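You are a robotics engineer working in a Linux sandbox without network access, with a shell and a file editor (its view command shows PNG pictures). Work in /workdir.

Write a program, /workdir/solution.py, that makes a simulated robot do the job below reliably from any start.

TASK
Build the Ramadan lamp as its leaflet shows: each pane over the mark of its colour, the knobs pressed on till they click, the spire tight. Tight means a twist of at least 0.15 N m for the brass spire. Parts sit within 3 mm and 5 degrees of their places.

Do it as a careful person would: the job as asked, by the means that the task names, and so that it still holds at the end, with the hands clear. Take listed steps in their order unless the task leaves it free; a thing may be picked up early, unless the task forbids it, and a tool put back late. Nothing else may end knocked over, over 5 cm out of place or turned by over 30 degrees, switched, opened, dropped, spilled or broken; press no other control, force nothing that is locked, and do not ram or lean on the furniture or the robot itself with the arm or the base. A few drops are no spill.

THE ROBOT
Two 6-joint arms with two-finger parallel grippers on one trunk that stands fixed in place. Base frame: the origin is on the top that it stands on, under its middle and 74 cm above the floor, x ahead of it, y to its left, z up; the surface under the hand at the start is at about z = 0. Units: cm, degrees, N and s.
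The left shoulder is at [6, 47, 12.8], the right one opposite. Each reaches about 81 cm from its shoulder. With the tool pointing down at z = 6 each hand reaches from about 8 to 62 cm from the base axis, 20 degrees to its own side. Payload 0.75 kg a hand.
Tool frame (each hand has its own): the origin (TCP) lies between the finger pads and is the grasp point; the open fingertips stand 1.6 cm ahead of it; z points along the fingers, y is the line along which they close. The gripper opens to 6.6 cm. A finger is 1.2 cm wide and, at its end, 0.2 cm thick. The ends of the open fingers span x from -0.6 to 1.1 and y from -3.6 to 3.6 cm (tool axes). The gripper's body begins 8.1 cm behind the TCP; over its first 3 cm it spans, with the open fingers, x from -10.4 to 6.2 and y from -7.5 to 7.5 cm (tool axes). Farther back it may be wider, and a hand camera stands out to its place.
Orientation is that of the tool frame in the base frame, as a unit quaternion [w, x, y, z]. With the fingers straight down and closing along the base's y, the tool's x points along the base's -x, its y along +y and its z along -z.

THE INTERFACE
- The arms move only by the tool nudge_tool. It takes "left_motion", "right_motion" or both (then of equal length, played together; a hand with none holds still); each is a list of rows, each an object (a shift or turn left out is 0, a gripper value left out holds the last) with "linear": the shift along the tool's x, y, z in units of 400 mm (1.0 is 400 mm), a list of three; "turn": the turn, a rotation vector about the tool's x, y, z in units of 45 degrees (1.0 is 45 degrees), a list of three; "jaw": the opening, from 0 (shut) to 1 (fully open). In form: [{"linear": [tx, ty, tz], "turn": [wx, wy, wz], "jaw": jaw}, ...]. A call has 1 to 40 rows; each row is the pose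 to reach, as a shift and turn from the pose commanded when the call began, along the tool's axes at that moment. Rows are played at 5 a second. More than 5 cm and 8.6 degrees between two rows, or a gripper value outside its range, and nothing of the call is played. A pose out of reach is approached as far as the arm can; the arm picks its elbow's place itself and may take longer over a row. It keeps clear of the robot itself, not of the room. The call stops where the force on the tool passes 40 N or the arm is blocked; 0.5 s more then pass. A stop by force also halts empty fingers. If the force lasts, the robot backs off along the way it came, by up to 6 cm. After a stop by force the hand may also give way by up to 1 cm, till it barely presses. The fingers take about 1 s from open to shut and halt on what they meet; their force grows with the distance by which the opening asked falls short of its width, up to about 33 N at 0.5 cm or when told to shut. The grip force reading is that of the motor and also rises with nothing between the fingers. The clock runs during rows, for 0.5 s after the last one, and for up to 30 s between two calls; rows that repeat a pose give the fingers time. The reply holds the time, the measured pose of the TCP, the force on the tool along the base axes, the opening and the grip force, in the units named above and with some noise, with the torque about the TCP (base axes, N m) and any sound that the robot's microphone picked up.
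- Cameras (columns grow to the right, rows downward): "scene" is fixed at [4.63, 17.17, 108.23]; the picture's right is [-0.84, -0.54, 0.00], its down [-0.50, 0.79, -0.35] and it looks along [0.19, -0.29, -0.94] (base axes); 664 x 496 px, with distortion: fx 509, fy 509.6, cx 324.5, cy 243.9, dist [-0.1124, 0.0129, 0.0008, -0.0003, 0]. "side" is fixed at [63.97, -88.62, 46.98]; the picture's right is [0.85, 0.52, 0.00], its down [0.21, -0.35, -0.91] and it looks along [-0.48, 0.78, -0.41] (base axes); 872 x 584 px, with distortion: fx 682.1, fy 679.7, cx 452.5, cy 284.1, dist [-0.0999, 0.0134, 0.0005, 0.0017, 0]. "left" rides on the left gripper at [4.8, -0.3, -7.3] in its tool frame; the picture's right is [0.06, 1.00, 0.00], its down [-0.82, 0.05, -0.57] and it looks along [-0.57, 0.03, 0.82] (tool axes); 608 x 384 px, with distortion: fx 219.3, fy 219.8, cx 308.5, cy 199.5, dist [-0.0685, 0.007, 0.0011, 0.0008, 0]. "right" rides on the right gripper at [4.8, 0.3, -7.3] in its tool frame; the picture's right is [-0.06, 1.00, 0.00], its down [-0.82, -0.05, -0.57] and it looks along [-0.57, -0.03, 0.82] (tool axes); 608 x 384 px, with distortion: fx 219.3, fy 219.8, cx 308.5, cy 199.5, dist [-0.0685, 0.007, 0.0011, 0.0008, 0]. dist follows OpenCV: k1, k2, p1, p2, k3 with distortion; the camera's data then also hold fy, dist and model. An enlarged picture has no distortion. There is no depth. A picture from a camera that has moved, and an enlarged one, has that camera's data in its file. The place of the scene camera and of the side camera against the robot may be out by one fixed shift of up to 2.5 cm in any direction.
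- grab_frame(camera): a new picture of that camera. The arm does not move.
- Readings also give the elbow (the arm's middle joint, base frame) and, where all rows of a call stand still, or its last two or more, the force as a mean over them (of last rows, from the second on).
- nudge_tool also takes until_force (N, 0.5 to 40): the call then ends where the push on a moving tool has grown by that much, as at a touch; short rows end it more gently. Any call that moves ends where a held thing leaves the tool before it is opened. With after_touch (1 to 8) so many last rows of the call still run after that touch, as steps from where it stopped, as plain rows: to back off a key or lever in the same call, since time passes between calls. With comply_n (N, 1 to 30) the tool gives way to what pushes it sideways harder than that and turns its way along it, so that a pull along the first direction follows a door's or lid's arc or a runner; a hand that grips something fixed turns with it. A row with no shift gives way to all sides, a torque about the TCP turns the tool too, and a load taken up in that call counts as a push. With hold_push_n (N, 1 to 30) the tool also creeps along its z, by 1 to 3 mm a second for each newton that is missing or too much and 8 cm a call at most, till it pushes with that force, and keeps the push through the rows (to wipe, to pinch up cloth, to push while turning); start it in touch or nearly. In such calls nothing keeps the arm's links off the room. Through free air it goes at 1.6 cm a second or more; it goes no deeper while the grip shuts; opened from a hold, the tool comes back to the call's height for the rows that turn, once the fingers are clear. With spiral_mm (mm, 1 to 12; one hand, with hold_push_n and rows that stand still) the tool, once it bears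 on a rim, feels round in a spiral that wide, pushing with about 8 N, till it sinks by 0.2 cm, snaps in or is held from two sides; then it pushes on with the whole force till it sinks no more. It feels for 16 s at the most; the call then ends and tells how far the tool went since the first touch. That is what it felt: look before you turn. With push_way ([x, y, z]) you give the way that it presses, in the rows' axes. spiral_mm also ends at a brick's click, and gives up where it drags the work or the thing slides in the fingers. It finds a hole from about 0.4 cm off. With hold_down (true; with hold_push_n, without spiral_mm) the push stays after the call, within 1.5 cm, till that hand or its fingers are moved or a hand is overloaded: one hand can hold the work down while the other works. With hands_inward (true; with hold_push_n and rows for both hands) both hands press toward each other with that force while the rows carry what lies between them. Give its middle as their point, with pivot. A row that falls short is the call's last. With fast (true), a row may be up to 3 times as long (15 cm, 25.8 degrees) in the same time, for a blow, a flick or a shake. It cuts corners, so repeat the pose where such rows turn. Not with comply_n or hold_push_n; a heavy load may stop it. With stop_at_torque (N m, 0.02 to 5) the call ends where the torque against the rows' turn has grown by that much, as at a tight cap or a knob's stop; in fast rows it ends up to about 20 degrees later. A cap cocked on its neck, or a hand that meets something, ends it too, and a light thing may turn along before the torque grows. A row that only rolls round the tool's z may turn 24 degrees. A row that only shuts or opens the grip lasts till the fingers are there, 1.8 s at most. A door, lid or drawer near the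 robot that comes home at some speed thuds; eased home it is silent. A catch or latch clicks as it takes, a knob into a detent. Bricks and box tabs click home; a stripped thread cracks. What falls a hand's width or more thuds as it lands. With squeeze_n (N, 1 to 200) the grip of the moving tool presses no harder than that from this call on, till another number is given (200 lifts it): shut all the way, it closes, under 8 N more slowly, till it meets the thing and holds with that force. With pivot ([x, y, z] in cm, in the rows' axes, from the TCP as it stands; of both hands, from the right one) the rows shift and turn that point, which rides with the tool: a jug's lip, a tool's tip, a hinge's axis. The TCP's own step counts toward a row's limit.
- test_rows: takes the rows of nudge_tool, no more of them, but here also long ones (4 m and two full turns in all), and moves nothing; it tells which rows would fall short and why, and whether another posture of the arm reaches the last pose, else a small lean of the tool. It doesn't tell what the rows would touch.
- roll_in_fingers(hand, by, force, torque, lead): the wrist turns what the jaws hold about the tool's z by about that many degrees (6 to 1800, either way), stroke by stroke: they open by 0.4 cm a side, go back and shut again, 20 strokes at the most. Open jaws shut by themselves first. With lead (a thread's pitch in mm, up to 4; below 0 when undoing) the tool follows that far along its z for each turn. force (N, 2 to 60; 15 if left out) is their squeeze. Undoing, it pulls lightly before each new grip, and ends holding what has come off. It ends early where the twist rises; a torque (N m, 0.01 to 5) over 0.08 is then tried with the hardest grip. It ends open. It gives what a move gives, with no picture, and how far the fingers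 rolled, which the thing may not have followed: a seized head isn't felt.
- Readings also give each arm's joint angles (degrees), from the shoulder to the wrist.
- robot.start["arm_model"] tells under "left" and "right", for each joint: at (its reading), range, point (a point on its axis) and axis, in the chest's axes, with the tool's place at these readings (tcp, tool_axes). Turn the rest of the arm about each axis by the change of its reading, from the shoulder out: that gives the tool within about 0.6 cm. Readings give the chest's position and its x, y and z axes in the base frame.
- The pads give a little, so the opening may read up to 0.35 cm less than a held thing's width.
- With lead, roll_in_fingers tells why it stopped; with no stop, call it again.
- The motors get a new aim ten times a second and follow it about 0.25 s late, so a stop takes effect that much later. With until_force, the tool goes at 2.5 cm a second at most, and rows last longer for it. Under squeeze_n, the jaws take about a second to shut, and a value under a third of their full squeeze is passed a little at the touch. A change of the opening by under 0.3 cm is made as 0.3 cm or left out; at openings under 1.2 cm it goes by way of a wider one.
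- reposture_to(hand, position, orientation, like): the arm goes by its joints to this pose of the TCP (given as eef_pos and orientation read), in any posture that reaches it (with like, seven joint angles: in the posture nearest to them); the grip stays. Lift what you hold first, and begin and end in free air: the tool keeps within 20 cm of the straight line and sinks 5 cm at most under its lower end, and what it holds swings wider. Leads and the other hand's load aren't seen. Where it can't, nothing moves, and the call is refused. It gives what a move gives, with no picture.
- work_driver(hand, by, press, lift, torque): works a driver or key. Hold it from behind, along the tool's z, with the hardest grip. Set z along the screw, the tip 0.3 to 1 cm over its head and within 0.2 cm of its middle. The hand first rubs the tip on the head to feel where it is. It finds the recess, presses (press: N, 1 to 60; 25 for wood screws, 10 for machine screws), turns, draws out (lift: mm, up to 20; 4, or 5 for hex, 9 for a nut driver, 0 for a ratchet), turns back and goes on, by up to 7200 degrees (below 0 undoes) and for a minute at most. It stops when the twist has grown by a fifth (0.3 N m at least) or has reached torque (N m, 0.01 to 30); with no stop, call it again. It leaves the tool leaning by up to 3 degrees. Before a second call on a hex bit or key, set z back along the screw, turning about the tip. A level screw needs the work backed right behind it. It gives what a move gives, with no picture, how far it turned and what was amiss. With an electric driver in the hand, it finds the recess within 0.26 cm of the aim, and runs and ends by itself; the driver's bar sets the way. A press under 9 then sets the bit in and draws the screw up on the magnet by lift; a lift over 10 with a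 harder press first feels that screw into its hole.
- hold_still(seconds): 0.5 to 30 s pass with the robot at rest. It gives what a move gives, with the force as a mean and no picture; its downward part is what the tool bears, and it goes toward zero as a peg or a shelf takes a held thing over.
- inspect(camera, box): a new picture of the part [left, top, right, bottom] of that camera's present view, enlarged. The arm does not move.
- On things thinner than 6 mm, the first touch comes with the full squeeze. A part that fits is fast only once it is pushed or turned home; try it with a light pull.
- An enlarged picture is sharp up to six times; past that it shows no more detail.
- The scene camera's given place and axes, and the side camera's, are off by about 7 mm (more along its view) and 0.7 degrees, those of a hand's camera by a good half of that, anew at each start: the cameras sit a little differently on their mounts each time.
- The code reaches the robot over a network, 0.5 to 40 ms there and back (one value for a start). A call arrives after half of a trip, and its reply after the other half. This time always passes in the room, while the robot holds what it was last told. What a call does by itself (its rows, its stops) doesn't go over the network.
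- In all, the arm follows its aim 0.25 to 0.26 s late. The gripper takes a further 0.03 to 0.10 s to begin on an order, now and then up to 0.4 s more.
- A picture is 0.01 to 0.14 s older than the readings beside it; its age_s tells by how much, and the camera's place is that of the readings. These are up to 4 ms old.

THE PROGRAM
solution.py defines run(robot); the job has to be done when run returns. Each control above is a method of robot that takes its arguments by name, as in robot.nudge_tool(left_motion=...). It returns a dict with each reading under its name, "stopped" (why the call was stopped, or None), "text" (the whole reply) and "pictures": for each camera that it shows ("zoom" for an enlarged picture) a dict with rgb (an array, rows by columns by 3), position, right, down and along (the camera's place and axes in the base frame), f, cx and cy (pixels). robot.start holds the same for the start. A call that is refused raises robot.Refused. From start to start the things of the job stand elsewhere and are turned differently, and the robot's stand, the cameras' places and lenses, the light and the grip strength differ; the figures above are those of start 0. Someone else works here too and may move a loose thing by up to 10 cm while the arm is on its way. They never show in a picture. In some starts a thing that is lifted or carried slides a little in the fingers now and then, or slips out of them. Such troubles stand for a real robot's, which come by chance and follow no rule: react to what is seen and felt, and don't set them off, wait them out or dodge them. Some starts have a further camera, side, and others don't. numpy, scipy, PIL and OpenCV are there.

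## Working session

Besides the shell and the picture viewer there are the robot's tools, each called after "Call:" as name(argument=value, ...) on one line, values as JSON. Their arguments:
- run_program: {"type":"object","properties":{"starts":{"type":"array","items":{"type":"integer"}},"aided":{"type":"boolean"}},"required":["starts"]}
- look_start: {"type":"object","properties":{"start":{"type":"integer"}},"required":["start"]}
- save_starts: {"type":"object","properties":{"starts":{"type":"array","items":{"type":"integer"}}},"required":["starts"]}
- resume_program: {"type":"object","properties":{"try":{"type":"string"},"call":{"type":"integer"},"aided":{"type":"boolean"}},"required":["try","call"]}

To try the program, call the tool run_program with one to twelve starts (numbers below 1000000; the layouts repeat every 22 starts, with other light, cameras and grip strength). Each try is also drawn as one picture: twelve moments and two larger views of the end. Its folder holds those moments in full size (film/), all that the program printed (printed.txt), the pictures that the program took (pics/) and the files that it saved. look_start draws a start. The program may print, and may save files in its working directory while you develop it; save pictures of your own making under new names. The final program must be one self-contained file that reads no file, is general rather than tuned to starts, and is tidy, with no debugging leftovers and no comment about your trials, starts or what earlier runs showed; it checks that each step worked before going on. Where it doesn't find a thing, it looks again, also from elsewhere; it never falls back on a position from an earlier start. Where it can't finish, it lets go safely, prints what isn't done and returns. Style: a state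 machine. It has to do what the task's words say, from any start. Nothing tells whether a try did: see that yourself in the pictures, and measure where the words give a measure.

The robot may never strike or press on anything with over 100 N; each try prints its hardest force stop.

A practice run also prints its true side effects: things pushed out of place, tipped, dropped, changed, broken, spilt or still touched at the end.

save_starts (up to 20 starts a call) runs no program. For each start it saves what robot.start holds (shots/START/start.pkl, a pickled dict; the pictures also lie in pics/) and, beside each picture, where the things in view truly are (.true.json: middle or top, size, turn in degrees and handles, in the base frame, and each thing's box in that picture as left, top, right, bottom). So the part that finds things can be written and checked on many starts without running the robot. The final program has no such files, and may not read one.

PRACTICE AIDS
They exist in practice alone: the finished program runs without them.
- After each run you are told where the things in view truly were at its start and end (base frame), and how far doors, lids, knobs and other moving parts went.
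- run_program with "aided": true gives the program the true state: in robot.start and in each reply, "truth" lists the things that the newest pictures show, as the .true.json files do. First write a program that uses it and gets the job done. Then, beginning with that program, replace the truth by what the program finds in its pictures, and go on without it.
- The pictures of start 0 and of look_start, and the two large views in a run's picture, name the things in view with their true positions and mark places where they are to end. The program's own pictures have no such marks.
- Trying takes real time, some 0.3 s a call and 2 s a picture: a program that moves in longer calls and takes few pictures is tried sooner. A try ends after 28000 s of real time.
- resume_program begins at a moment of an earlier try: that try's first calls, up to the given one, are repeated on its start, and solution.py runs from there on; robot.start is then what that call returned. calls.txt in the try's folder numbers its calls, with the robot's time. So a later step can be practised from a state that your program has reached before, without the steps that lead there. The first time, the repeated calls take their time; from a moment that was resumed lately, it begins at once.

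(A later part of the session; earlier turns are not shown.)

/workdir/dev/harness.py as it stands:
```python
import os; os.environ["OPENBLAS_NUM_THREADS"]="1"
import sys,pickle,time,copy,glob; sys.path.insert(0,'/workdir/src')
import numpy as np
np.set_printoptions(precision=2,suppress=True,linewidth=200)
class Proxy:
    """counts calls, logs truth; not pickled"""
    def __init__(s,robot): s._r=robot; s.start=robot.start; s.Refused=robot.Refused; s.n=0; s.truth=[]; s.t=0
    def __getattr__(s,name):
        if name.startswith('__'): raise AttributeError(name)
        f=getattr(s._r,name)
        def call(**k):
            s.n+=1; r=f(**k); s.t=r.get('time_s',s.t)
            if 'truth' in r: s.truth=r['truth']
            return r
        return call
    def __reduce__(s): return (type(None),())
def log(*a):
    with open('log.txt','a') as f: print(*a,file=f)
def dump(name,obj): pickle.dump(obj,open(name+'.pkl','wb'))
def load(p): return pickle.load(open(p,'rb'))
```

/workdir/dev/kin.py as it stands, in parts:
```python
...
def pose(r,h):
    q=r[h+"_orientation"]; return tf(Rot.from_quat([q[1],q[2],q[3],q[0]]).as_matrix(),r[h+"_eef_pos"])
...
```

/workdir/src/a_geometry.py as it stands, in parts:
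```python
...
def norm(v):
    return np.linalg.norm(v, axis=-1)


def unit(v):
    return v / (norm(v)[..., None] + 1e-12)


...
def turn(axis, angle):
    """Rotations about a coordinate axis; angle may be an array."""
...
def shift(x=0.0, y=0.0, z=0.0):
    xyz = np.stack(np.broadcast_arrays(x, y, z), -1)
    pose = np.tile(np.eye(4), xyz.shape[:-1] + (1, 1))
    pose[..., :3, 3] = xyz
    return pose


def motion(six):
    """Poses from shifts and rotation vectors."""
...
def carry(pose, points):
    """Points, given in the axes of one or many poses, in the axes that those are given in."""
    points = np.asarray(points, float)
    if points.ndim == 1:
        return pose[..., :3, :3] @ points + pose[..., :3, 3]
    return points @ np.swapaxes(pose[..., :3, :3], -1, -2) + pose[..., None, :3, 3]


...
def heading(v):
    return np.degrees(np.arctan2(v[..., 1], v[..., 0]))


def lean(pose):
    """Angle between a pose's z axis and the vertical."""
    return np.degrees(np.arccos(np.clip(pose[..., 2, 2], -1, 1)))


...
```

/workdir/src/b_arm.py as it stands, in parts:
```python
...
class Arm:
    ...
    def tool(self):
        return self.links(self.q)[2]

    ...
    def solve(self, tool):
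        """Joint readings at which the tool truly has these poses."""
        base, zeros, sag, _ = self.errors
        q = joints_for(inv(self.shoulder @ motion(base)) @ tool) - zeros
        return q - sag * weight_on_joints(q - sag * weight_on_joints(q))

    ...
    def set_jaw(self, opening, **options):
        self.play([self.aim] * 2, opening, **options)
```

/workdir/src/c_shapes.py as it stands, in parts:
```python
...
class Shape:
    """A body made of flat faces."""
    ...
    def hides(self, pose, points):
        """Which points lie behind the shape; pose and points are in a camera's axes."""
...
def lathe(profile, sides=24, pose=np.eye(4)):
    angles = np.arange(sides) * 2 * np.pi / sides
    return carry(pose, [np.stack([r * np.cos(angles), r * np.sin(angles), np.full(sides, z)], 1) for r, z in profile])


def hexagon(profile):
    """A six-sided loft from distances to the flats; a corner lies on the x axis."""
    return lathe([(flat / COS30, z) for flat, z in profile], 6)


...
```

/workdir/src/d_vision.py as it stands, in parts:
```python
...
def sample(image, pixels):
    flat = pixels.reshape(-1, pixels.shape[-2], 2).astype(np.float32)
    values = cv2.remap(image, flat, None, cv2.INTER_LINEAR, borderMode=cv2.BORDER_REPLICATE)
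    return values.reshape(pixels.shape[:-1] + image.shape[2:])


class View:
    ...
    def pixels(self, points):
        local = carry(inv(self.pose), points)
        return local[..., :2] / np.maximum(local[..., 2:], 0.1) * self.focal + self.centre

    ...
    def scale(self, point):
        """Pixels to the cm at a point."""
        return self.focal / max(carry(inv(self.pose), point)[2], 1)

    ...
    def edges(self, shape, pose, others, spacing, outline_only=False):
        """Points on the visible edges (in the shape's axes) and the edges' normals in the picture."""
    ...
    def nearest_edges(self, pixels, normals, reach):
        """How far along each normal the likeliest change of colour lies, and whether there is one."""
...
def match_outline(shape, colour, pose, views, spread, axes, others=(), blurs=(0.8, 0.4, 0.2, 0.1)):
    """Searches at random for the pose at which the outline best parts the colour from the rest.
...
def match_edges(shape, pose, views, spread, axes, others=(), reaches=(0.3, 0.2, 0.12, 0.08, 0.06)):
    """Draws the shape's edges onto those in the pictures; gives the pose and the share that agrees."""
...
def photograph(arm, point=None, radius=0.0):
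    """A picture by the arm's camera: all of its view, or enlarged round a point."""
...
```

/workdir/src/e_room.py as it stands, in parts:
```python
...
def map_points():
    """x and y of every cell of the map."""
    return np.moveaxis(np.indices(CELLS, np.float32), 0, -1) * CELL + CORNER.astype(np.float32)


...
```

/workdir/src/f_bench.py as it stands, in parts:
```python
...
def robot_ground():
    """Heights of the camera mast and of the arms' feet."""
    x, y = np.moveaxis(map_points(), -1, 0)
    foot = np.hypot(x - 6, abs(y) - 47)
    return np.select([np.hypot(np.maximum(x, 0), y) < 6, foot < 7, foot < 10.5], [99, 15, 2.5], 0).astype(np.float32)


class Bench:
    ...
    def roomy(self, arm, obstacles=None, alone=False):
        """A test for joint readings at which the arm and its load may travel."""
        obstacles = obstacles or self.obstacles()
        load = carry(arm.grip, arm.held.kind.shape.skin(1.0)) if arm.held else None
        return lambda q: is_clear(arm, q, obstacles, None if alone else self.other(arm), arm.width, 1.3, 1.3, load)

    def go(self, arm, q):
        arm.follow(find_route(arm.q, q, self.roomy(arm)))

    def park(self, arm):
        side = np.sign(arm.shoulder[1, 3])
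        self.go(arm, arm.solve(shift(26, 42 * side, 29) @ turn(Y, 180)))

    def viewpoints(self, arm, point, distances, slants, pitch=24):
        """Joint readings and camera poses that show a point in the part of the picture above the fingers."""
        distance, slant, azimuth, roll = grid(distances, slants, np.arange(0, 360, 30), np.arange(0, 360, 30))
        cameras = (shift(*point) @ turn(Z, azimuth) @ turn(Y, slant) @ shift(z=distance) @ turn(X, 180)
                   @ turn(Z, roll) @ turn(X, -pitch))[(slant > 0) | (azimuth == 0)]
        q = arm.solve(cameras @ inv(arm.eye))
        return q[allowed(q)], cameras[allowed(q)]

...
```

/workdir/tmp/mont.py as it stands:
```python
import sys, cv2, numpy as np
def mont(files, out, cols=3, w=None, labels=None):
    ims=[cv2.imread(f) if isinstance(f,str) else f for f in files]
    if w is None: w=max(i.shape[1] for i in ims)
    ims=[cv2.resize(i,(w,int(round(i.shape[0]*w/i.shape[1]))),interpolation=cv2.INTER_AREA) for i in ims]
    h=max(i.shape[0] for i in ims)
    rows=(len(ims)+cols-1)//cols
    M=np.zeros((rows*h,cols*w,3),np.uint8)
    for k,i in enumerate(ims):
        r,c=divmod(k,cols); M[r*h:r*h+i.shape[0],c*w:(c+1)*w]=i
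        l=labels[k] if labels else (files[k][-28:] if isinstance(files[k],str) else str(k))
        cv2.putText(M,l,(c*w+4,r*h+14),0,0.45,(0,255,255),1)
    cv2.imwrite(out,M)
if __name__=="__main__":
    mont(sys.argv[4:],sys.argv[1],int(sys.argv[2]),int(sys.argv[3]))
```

```bash
cd /workdir; cat runs/014_start0/log.txt; python3 tmp/mont.py tmp/a.png 5 320 $(ls runs/014_start0/pics/*zoom*.png | head -20)
```

```text
38 [ -0.17   0.02   0.15   0.85  -0.87 -18.09] 0.76
38 [-0.15  0.08  0.15  0.11 -1.22 21.9 ] 0.75
38 [-0.11  0.13  0.14 -0.06 -1.25  1.95] 0.76
38 [  0.19   0.19  -0.31   1.53   1.58 -20.38] 0.83
38 [ 0.25  0.12 -0.29  2.19  0.18 19.57] 0.84
38 [ 0.27  0.03 -0.29  2.18 -0.2  -0.44] 0.84
38 [ -0.12   0.24  -0.74   0.32  -1.04 -18.07] 0.79
38 [ 0.05  0.47 -0.59  0.56 -1.66 21.96] 0.8
38 [ 0.2   0.41 -0.59  0.19 -1.7   1.95] 0.8
38 [ -0.33  -0.02  -1.     0.78   0.02 -18.05] 0.83
38 [-0.33 -0.08 -0.68 -2.29  0.68 21.7 ] 0.81
38 [-0.25  0.21 -0.99  0.49 -0.64  1.91] 0.82
[29.59  1.4   0.    0.    0.   39.57]
41 [-0.72 -1.16 -0.42  1.13  0.28 -0.55] 0.84
43 [-0.69  1.42  1.05  0.8   1.31  1.27] 0.84
45 [-0.31  0.84 -0.59  0.9   0.64  0.47] 0.84
47 [-0.   -0.13 -0.05 -0.23  0.06 -0.09] 0.87
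49 [ 0.02 -0.08  0.05 -0.01  0.06  0.  ] 0.86
52 [-0.01 -0.12 -0.01 -0.03  0.03 -0.15] 0.88
54 [ 0.   -0.03  0.02 -0.04  0.03 -0.03] 0.88
56 [-0.06  0.03 -0.   -0.02 -0.    0.04] 0.85
58 [ 0.04 -0.05 -0.01 -0.06 -0.1  -0.08] 0.82
61 [ 0.38  0.56  0.08 -0.31 -1.22  1.05] 0.78
63 [-0.28 -0.38  0.09  0.08 -0.03 -0.08] 0.8
65 [ 0.13  0.09 -0.08  0.23  0.03 -0.02] 0.84
67 [ 0.22  0.21 -0.33  0.57 -0.09  0.04] 0.83
69 [-0.06  0.07  0.07  0.21  0.2  -0.17] 0.79
71 [ 0.05  0.03 -0.    0.07 -0.14 -0.03] 0.79
73 [ 0.01 -0.03  0.03 -0.11  0.06  0.11] 0.77
75 [-0.07  0.   -0.04  0.02  0.04  0.01] 0.82
77 [-0.02 -0.01  0.02 -0.08 -0.02 -0.02] 0.83
[29.8   0.23  0.    0.    0.   41.42] [0.14 0.13 0.14 0.12 0.14 0.04 0.05 0.33 0.25 0.08 0.16 0.11 0.16 0.18 0.18 0.21 0.28 0.09] [[ 0.01  0.03  0.01 -0.36  0.32  0.01]
 [ 0.55 -0.56  0.11 -1.06 -0.13  0.84]
 [ 0.    0.15  0.21  0.21  0.06 -0.05]
 [-0.2   0.01  0.5   0.33 -0.1   0.07]] [[-0.01 -0.03 -0.04 -0.16  0.37  0.01]
 [ 0.67 -0.06 -0.84 -1.76  0.62 -1.52]
 [ 0.   -0.02  0.22  0.07 -0.03  0.03]
 [ 0.3   0.4  -0.02  0.05  0.79  0.32]] 5.823599658
```

View /workdir/tmp/a.png

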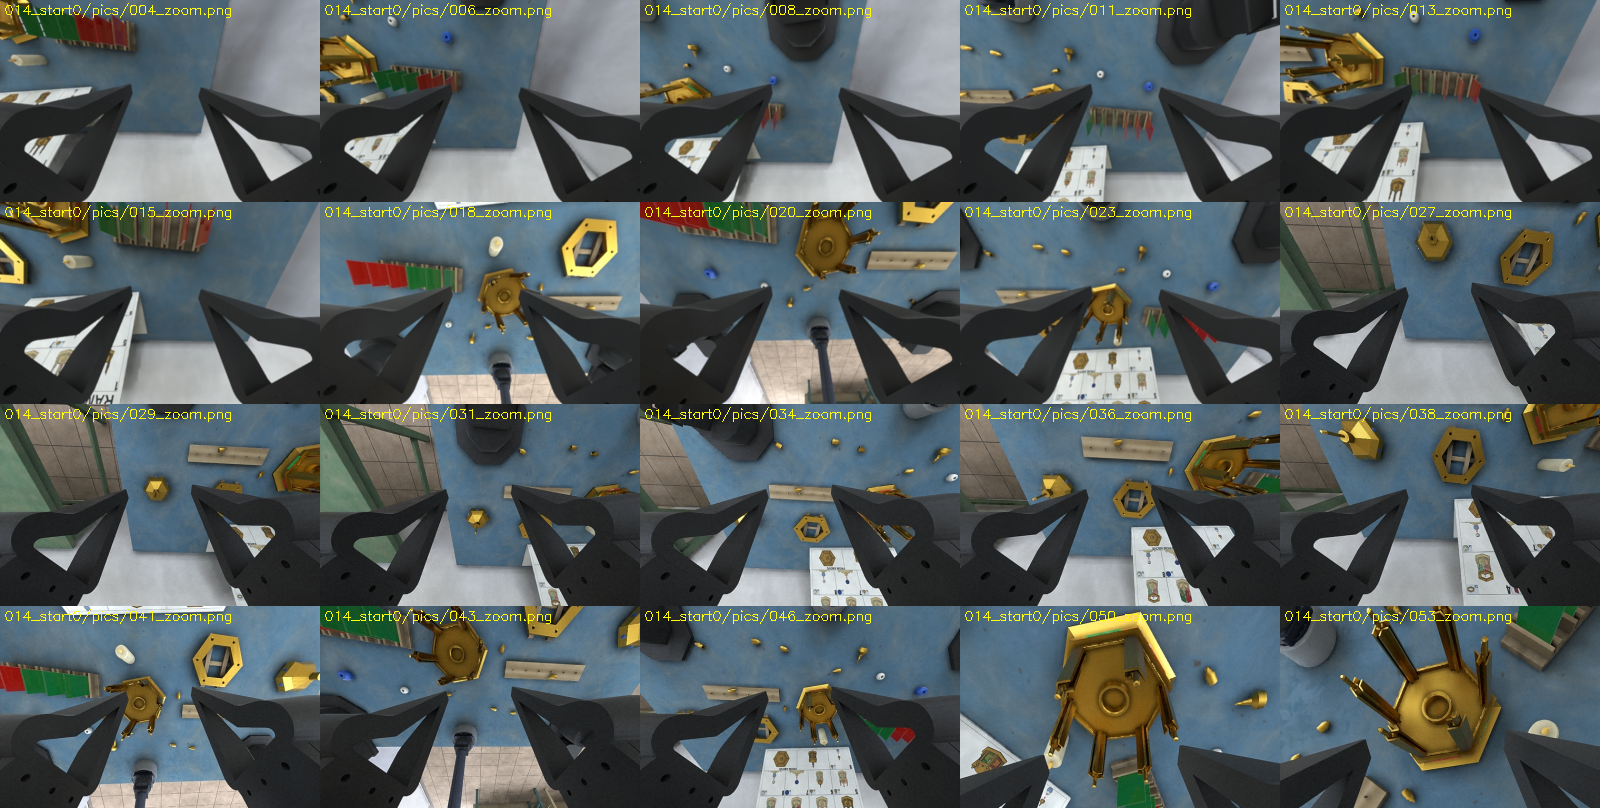

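```bash
cd /workdir
cat >> dev/harness.py <<'E'
def revive(b,robot):
    for a in b.arms: a.robot=robot
E
cat > solution.py <<'E'
import sys; sys.path.insert(0,'/workdir/dev')
from harness import *
from f_bench import *
def run(robot):
    robot=Proxy(robot); b,views,F,S,n=load('/workdir/runs/014_start0/cal.pkl'); revive(b,robot); out={}
    x,y=np.moveaxis(map_points(),-1,0); g=robot_ground()+3; g=np.maximum(g,3*(x-52))
    for cx,cy,r,h in ((29.8,.2,9,15),(42.9,3.2,2,9),(38.5,-50.7,6,12),(35,18,7,10.5),(36,26,7,10.5),(37,33,7,10.5)): g=np.maximum(g,h*(np.hypot(x-cx,y-cy)<r))
    b.ground=g.astype(np.float32); L,R=b.left,b.right
    def shots(a,tag,P,rad,dist,slants,n):
        q,C=b.viewpoints(a,P,dist,slants); ok=b.roomy(a)(q); q,C=q[ok],C[ok]; d=unit(C[:,:3,3]-P)
        hid=np.array([FRAME.hides(inv(c)@F,carry(inv(c),P+np.array([[0,0,0],[1,1,0],[-1,1,0],[1,-1,0],[-1,-1,0.]]))).any() for c in C]); q,d=q[~hid],d[~hid]
        ch=[d[:,2].argmin()]
        while len(ch)<n: ch.append((norm(d[:,None]-d[ch]).min(1)-.0005*norm(q-q[ch[-1]])).argmax())
        for k in ch: b.go(a,q[k]); out.setdefault(tag,[]).append(photograph(a,P,rad))
    shots(L,'spire',[13.3,14.3,1],4,[16],[15,35,55],5)
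    shots(L,'rack',[35.8,26,4],9,[24],[15,45,65],5)
    shots(L,'white',[18.8,19.7,.8],2,[16],[15,45,60],3)
    shots(L,'blue',[23.2,35.8,1],2.4,[16],[15,45,60],3)
    shots(L,'candle',[42.9,3.2,4.3],5.5,[22],[30,45,65],3)
    b.park(L)
    shots(R,'dome',[38.5,-50.7,5.5],7,[22],[25,50,75,85],6)
    shots(R,'board',[24,-22,1],7,[20],[10,40,65],4)
    shots(R,'collar',[42.2,-23.7,1.7],8,[22],[10,40,65],4)
    shots(R,'knob',[10.7,-19.2,.6],2,[15],[15,45,60],4)
    b.park(R); P=np.array([24,14,30.])
    b.go(L,L.solve(shift(24,14,24)@turn(Y,180)))
    q,C=b.viewpoints(R,P,[30],[80,90],10); ok=b.roomy(R)(q); q,C=q[ok],C[ok]
    b.go(R,q[(abs(heading(C[:,:3,3]-P)+90)+50*abs(C[:,2,0])+.1*abs(q[:,5])).argmin()]); out['grip']=[]
    for w in (6.6,1.3):
        L.set_jaw(w); L.set_jaw(w)
        for yaw in (0,-45,-90,-180):
            b.go(L,L.solve(shift(24,14,24)@turn(Z,yaw)@turn(Y,180))); out['grip'].append((photograph(R,P+[0,0,0],11),L.tool,L.width,photograph(R,[24,14,24.5],3.5)))
        out.setdefault('own',[]).append(photograph(L)); out['own'].append(photograph(L,L.tool[:3,3],3))
    dump('geo',out)
E
```

```text
(no output)
```

Call:
resume_program(try="014_start0", call=77)

```text
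start 0: the program ran to its end; ended at 424 s after 115 calls; force stops 0; side effects: none; picture: runs/015_start0/film.png
truly, at the start (base frame, cm): six-sided frame middle [29.8, 0.2, 7.3], turned -79.0 degrees; battery candle middle [42.9, 3.2, 4.3], turned 54.0 degrees; red pane middle [37.0, 36.1, 5.7], turned -6.0 degrees; green pane middle [35.6, 23.6, 5.7], turned -6.0 degrees; red pane middle [36.6, 32.0, 5.7], turned -6.0 degrees; green pane middle [35.2, 19.4, 5.7], turned -6.0 degrees; red pane middle [36.1, 27.8, 5.7], turned -6.0 degrees; green pane middle [34.7, 15.3, 5.7], turned -6.0 degrees; six-sided collar middle [42.2, -23.7, 1.7], turned -95.0 degrees; brass dome middle [38.5, -50.7, 5.9], turned 92.0 degrees; large blue bead middle [23.2, 35.8, 1.1], turned -105.0 degrees; small white bead middle [18.8, 19.7, 0.8], turned 31.0 degrees; corner knob middle [11.9, -35.8, 0.6], turned 147.0 degrees; corner knob middle [17.6, 4.9, 0.6], turned -168.0 degrees; corner knob middle [10.7, -19.2, 0.6], turned -5.0 degrees; corner knob middle [32.1, -12.6, 0.6], turned -102.0 degrees
truly, at the end (base frame, cm): six-sided frame middle [29.8, 0.2, 7.3], turned -79.0 degrees; battery candle middle [42.9, 3.2, 4.3], turned 54.0 degrees; red pane middle [37.0, 36.1, 5.7], turned -6.0 degrees; green pane middle [35.6, 23.6, 5.7], turned -6.0 degrees; red pane middle [36.6, 32.0, 5.7], turned -6.0 degrees; green pane middle [35.2, 19.4, 5.7], turned -6.0 degrees; red pane middle [36.1, 27.8, 5.7], turned -6.0 degrees; green pane middle [34.7, 15.3, 5.7], turned -6.0 degrees; six-sided collar middle [42.2, -23.7, 1.7], turned -95.0 degrees; brass dome middle [38.5, -50.7, 5.9], turned 92.0 degrees; large blue bead middle [23.2, 35.8,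 1.1], turned -105.0 degrees; small white bead middle [18.8, 19.7, 0.8], turned 31.0 degrees; corner knob middle [11.9, -35.8, 0.6], turned 147.0 degrees; corner knob middle [17.6, 4.9, 0.6], turned -168.0 degrees; corner knob middle [10.7, -19.2, 0.6], turned -5.0 degrees; corner knob middle [32.1, -12.6, 0.6], turned -102.0 degrees
```

```bash
cd /workdir; cat > dev/show.py <<'E'
from harness import *
sys.path.insert(0,'/workdir/tmp')
from mont import mont
from d_vision import *
def bgr(v,gain=1,up=1):
    im=np.clip(255*(v.rgb[...,::-1]/255.)**(1/gain),0,255).astype(np.uint8)
    return cv2.resize(im,None,fx=up,fy=up,interpolation=cv2.INTER_CUBIC)
def dots(im,v,shape,pose,col=(255,0,255),others=(),block=True,sp=3):
    up=im.shape[1]/v.size[0]; bl=v.blockers
    if not block: v.blockers=[]
    try: p,_=v.edges(shape,pose,others,sp/up)
    except Exception as e: p=np.zeros((0,3))
    v.blockers=bl
    for u,w in (v.pixels(carry(pose,p))+.5)*up-.5: im[int(round(w)),int(round(u))]=col
    return im
def ortho(v,plane,x0,x1,y0,y1,s=40,gain=1,step=1):
    """picture laid on the x-y plane of `plane`, with a cm grid (y up)"""
    X_,Y_=np.meshgrid(np.arange(x0,x1,1/s),np.arange(y1,y0,-1/s))
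    im=sample(bgr(v,gain),v.pixels(carry(plane,np.stack([X_,Y_,0*X_],-1)))).copy()
    for x in np.arange(np.ceil(x0),x1,step): c=int((x-x0)*s); im[::4,c]=(0,0,255) if x==0 else (0,255,0); cv2.putText(im,'%g'%x,(c+1,im.shape[0]-4),0,.35,(0,255,255))
    for y in np.arange(np.floor(y1),y0,-step): c=int((y1-y)*s); im[c,::4]=(0,0,255) if y==0 else (0,255,0); cv2.putText(im,'%g'%y,(1,c-2),0,.35,(0,255,255))
    return im
def facing(v,pose):
    """plane through pose's z axis that faces the camera"""
    return pose@turn(Z,heading(carry(inv(pose),v.pose[:3,3]))+90)@turn(X,90)
E
cat > tmp/g1.py <<'E'
import sys; sys.path.insert(0,'/workdir/dev')
from show import *
from f_bench import *
G=load('runs/015_start0/geo.pkl'); ims=[]
for k in (0,2,4,6):
    v,T,w,z=G['grip'][k]; P=T@turn(X,-90) if k%4==0 else T@turn(Z,90)@turn(X,-90)
    ims.append(ortho(v,P,-11.5,9,-3,20,36,2.2)); print(w,carry(inv(T),v.pose[:3,3]))
mont(ims,'tmp/a.png',2,labels=['']*4)
E
python3 tmp/g1.py
```

```text
6.59 [  0.   -29.52  -5.91]
6.59 [-29.53  -0.2   -5.55]
1.34 [  0.16 -29.32  -5.41]
1.34 [-29.47  -0.28  -5.35]
```

View /workdir/tmp/a.png

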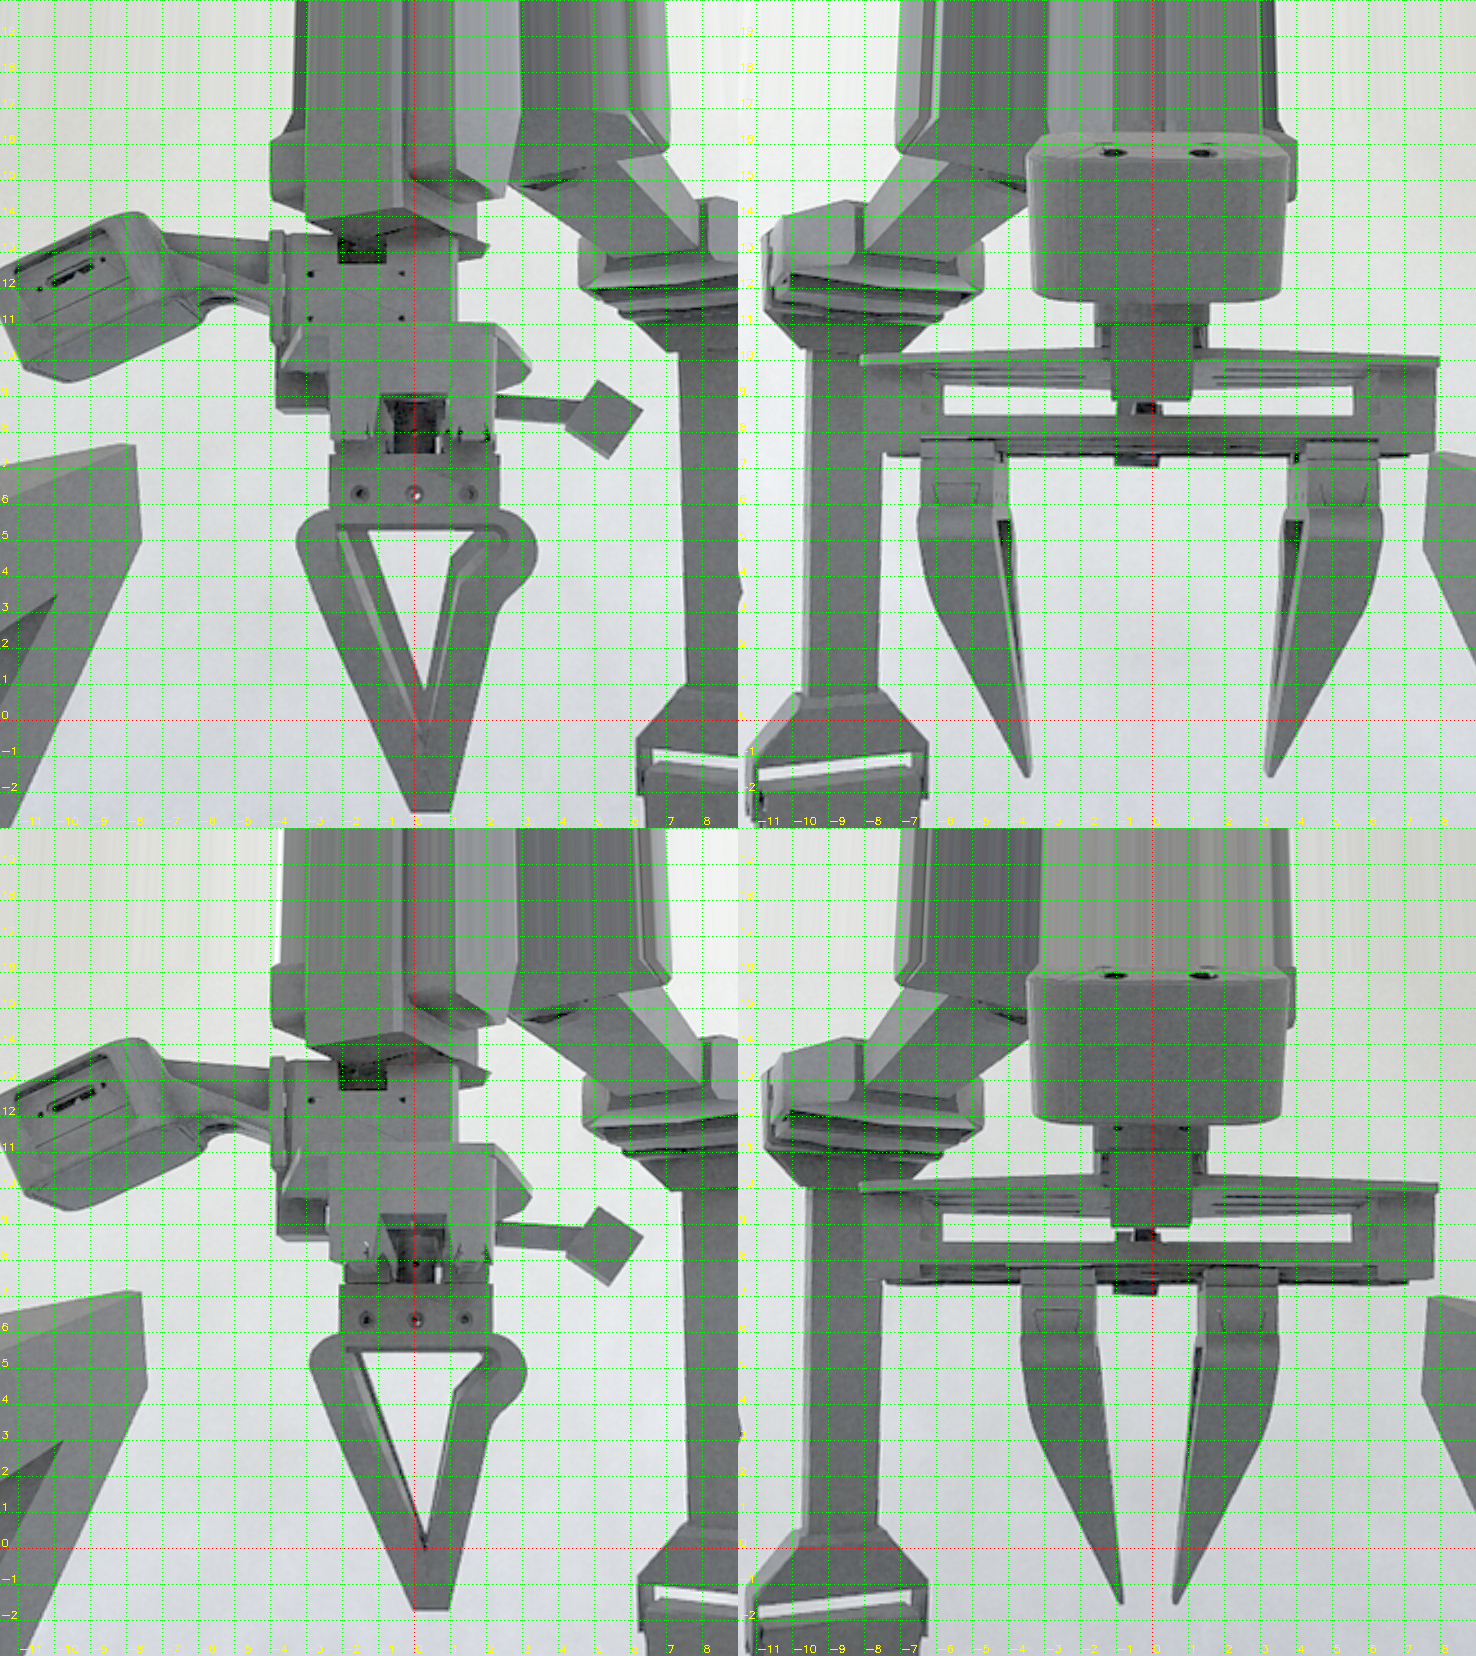

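```bash
cd /workdir; cat > tmp/g2.py <<'E'
import sys; sys.path.insert(0,'/workdir/dev')
from show import *
from f_bench import *
G=load('runs/015_start0/geo.pkl'); ims=[]
D=shift(38.5,-50.7)
for v in G['dome']: print(carry(inv(D),v.pose[:3,3]))
v=min(G['dome'],key=lambda v:v.pose[2,3]); ims.append(ortho(v,facing(v,D),-7,7,-1,12.5,44,1.6))
ims+=[bgr(G['dome'][2],1.5)]+[bgr(G['spire'][k],1.5) for k in (0,2)]+[bgr(G['board'][k],1.5) for k in (0,1)]+[bgr(G['collar'][0],1.5),bgr(G['rack'][0],1.5)]
ims[0]=cv2.copyMakeBorder(ims[0],0,0,0,0,0); cv2.imwrite('tmp/b.png',ims[0]); mont(ims[1:]+[bgr(G['board'][2],1.5),bgr(G['collar'][1],1.5)],'tmp/a.png',3,520)
E
python3 tmp/g2.py
```

```text
[-10.54 -18.33   6.72]
[ 0.4  21.15 11.74]
[ 8.28 -4.55 24.96]
[-16.78   0.08  19.82]
[ 0.25  9.32 25.57]
[  0.17 -16.6   19.22]
```

View /workdir/tmp/a.png

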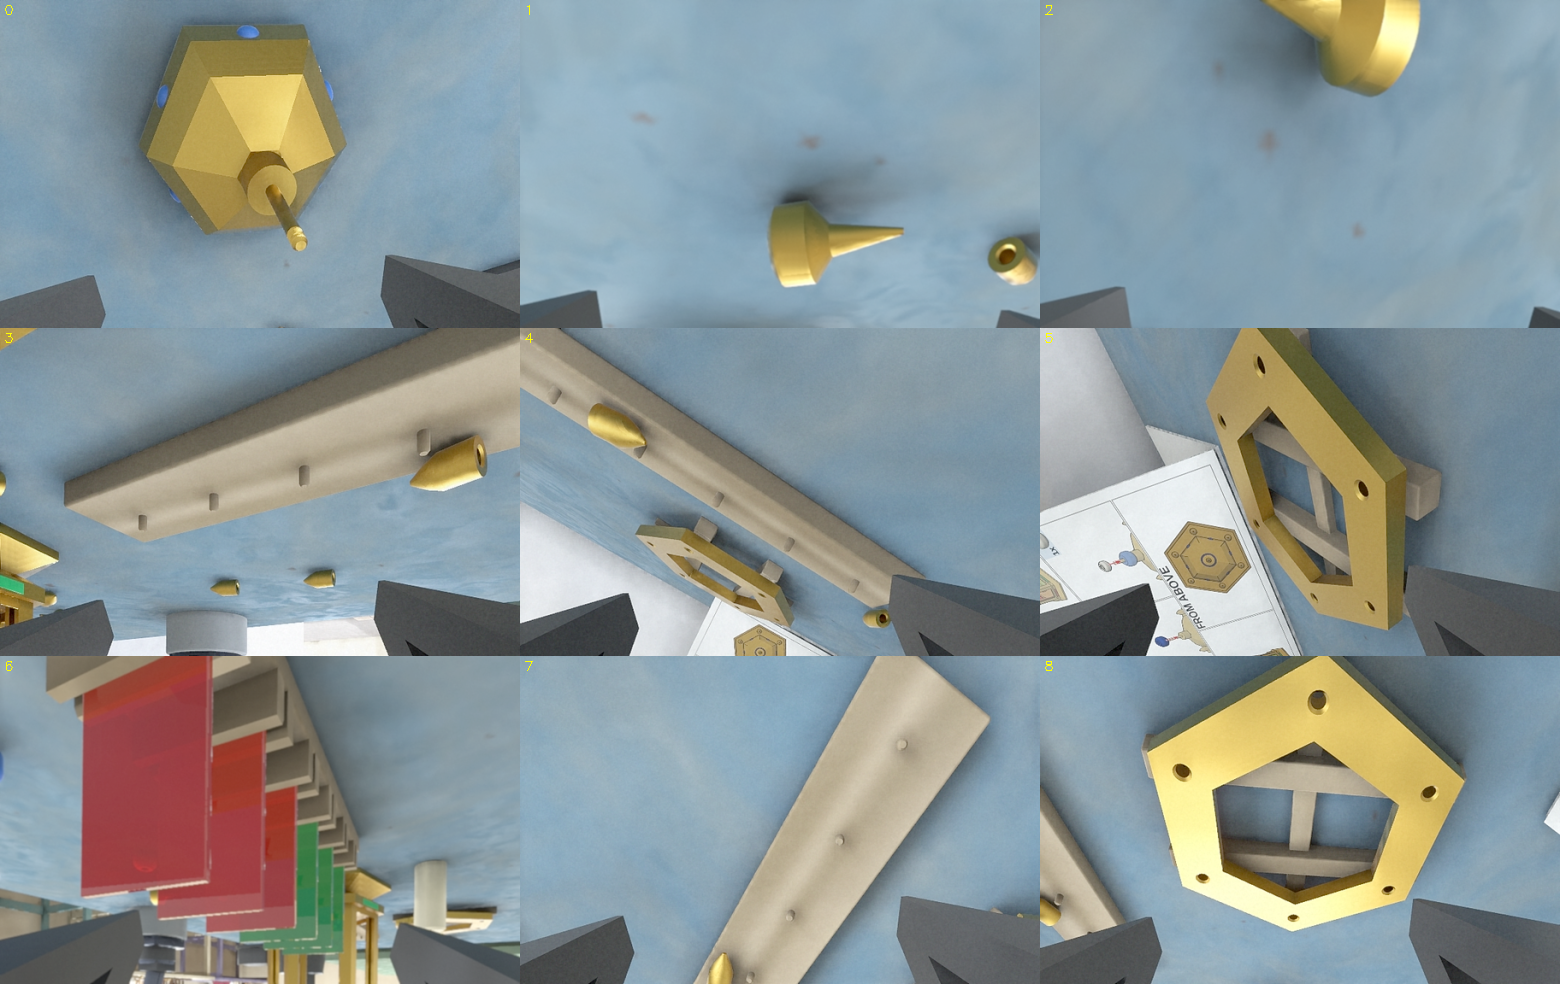

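View /workdir/tmp/b.png

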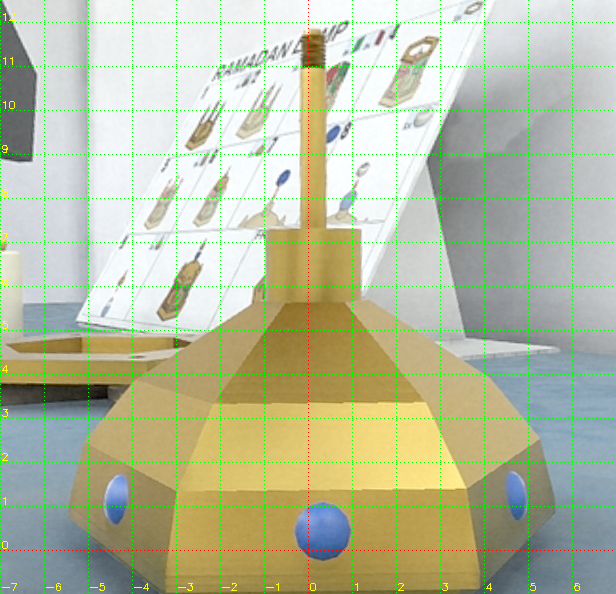

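```bash
cd /workdir; cat > tmp/g3.py <<'E'
import sys; sys.path.insert(0,'/workdir/dev')
from show import *
from f_bench import *
import d_vision
G=load('runs/015_start0/geo.pkl')
def geofit(name,build,p,pose,views,col,spread,fixed=(),ims=None,reaches=(.25,.15,.1,.08,.06,.06)):
    S=build(p); keys=[k for k in p if k not in fixed]; p=dict(p); p0=dict(p)
    if col: pose,sc=match_outline(S,col,pose,views,np.array(spread),shift(*carry(pose,S.middle)))
    pose,ag=match_edges(S,pose,views,np.array(spread)*.5,shift(*carry(pose,S.middle)))
    n=len(keys); off=np.zeros((len(views),3))
    for reach in reaches:
        S=build(p); dC=[(build({**p,k:p[k]+1e-3}).corners-S.corners)/1e-3 for k in keys]; A=[];b=[];W=[]
        for i,v in enumerate(views):
            P=shift(*off[i])@pose; sc=v.scale(carry(P,S.middle)); pts,nr=v.edges(S,P,(),3)
            if not len(pts): continue
            a,c=S.corners[S.edges[:,0]],S.corners[S.edges[:,1]]; t=np.clip(((pts[:,None]-a)*(c-a)).sum(-1)/(((c-a)**2).sum(-1)+1e-12),0,1)
            e=norm(a+(c-a)*t[...,None]-pts[:,None]).argmin(1); t=t[np.arange(len(e)),e][:,None]
            px=v.pixels(carry(P,pts)); o,s=v.nearest_edges(px,nr,max(2,reach*sc)); J=np.zeros((len(pts),n+6+3*len(views)))
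            d=lambda w:((v.pixels(w)-px)*nr).sum(1)/1e-3/sc
            for k in range(n): J[:,k]=d(carry(P,pts+1e-3*(dC[k][S.edges[e,0]]*(1-t)+dC[k][S.edges[e,1]]*t)))
            for k in range(6): J[:,n+k]=d(carry(P@motion(np.eye(6)[k]*1e-3),pts))
            for k in range(3): J[:,n+6+3*i+k]=d(carry(P,pts)+np.eye(3)[k]*1e-3)
            A.append(J); b.append(o/sc); W.append(s)
        A=np.vstack(A); b=np.hstack(b); W=np.hstack(W); x=np.zeros(A.shape[1]); pr=np.r_[[.1]*n,[1]*3,[3]*3,[.025]*3*len(views)]**-2.
        cur=np.r_[[p[k]-p0[k] for k in keys],np.zeros(6),off.ravel()]
        for tol in(.5,.3,.2,.15):
            w=W/(1+((b-A@x)/max(tol*reach,.012))**2)**2/.04**2; x=np.linalg.solve(A.T*w@A+np.diag(pr),A.T*w@b-pr*cur)
        for k in range(n): p[keys[k]]+=x[k]
        pose=pose@motion(x[n:n+6]); off+=x[n+6:].reshape(-1,3)
    print(name,{k:round(float(v),3) for k,v in p.items()},carry(pose,S.middle),'tilt',lean(pose).round(1),'in',np.mean(abs(b-A@x)<.025).round(2),'off',abs(off).max().round(2))
    for i in ims or ():
        v=views[i]; P=shift(*off[i])@pose; im=dots(bgr(v,1.4,2),v,S,P); c=v.pixels(carry(P,S.middle))*2; r=S.radius*v.scale(carry(P,S.middle))*2.3
        OUT.append(cv2.warpAffine(im,np.array([[250/r,0,250-c[0]*250/r],[0,250/r,250-c[1]*250/r]]),(500,500)))
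OUT=[]
def T(keys,n=24,closed=True):
    def build(p):
        v=lambda k:p[k] if isinstance(k,str) else k
        pr=[(v(r),v(z)) for r,z in keys]; return Shape(lathe(pr+pr[:closed],n))
    return build
dome=lambda p:Shape(hexagon([(4.3,0),(4.3,p['z0'])]),hexagon([(p['a0'],p['z0']),(p['a1'],p['z1']),(p['a2'],p['z2']),(p['a3'],p['z3'])]),lathe([(p['n'],p['z3']),(p['n'],p['z4'])]),lathe([(p['rod'],p['z4']),(p['rod'],p['tip']-.1),(p['rod']-.1,p['tip'])],12))
geofit('dome',dome,dict(z0=.8,a0=4.8,a1=4.5,z1=2.4,a2=3.45,z2=3.9,a3=1.1,z3=5.6,n=1.08,z4=7.2,rod=.3,tip=11.7),shift(38.5,-50.7)@turn(Z,92),G['dome'],'brass',[.2,.2,.1,.5,.5,2],['z0'],[0,3])
geofit('collar',lambda p:Shape(hexagon([(p['i'],0),(p['o'],0),(p['o'],p['h']),(p['i'],p['h']),(p['i'],0)])),dict(i=4.4,o=6.9,h=1),shift(42.2,-23.7,1.2)@turn(Z,-95),G['collar'],'brass',[.2,.2,.1,.5,.5,2],ims=[1])
geofit('knob',T([('hc',0),('r',0),('r','z1'),('r2','h'),(.01,'h'),('hr',1.),('hr',.1)]),dict(r=.65,z1=1.4,r2=.1,h=2.4,hc=.37,hr=.28),shift(10.7,-19.2,.65)@turn(Z,85)@turn(Y,90)@shift(z=-1.2),G['knob'],'brass',[.2,.2,.1,1,1,4],ims=[0,1])
geofit('candle',T([('r0',0),('r',.15),('r','z1'),('r2','z2'),('f0','z2'),('f1','z3'),('f2','h')],closed=False),dict(r0=1.35,r=1.5,z1=6.75,r2=1.3,z2=7.,f0=.2,f1=.4,z3=7.5,f2=.08,h=8.6),shift(42.9,3.2),G['candle'],None,[.2,.2,.1,1,1,1],ims=[0])
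bead=T([('hc',0),('r0',0),('r','z0'),('r','z1'),('r0','h'),('hc','h'),(.33,1.4),(.33,.1)])
geofit('blue',bead,dict(r0=1.,r=1.5,z0=.6,z1=1.6,h=2.2,hc=.45),shift(23.2,35.8),G['blue'],None,[.2,.2,.1,1,1,1],ims=[0])
geofit('white',bead,dict(r0=.73,r=1.1,z0=.47,z1=1.13,h=1.6,hc=.45),shift(18.8,19.7),G['white'],None,[.2,.2,.1,1,1,1],ims=[0])
sp=T([('hc',0),('r',0),('r','z1'),('r2','z2'),('r3','h'),(.01,'h'),(.28,1.),(.28,.1)]); p=dict(r=1.2,z1=1.,r2=.46,z2=1.55,r3=.09,h=3.7,hc=.4)
best=max((match_outline(sp(p),'brass',shift(x,y,1.2)@turn(Z,a)@turn(Y,90)@shift(z=-1),G['spire'],np.array([1.5,1.5,.2,3,3,20]),shift(x,y,1.2),blurs=(1.5,.8,.4,.2)) for a in range(0,360,60) for x,y in ((15,12.5),)),key=lambda r:r[1]); print(best[1])
geofit('spire',sp,p,best[0],G['spire'],'brass',[.2,.2,.1,2,2,4],ims=[0,1,3,4])
mont(OUT,'tmp/a.png',4,400)
E
python3 tmp/g3.py
```

```text
dome {'z0': 0.8, 'a0': 4.807, 'a1': 4.506, 'z1': 2.486, 'a2': 3.504, 'z2': 3.893, 'a3': 1.096, 'z3': 5.697, 'n': 1.103, 'z4': 7.295, 'rod': 0.298, 'tip': 11.776} [ 38.62 -50.68   5.85] tilt 0.0 in 0.73 off 0.04
collar {'i': 4.384, 'o': 6.891, 'h': 0.998} [ 42.22 -23.59   1.77] tilt 0.1 in 0.97 off 0.05
knob {'r': 0.653, 'z1': 1.434, 'r2': 0.103, 'h': 2.403, 'hc': 0.363, 'hr': 0.296} [ 10.71 -19.21   0.69] tilt 89.8 in 0.9 off 0.02
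candle {'r0': 1.308, 'r': 1.505, 'z1': 6.804, 'r2': 1.301, 'z2': 7.003, 'f0': 0.19, 'f1': 0.391, 'z3': 7.554, 'f2': 0.1, 'h': 8.606} [42.83  3.25  4.32] tilt 0.1 in 0.9 off 0.03
blue {'r0': 0.994, 'r': 1.489, 'z0': 0.58, 'z1': 1.603, 'h': 2.196, 'hc': 0.446} [23.1  35.76  1.1 ] tilt 0.4 in 0.89 off 0.03
white {'r0': 0.733, 'r': 1.103, 'z0': 0.47, 'z1': 1.144, 'h': 1.606, 'hc': 0.443} [18.76 19.66  0.84] tilt 0.2 in 0.84 off 0.0
0.7649395441271595
spire {'r': 1.255, 'z1': 1.003, 'r2': 0.489, 'z2': 1.592, 'r3': 0.096, 'h': 3.784, 'hc': 0.421} [13.23 10.91  1.3 ] tilt 89.9 in 0.82 off 0.02
```

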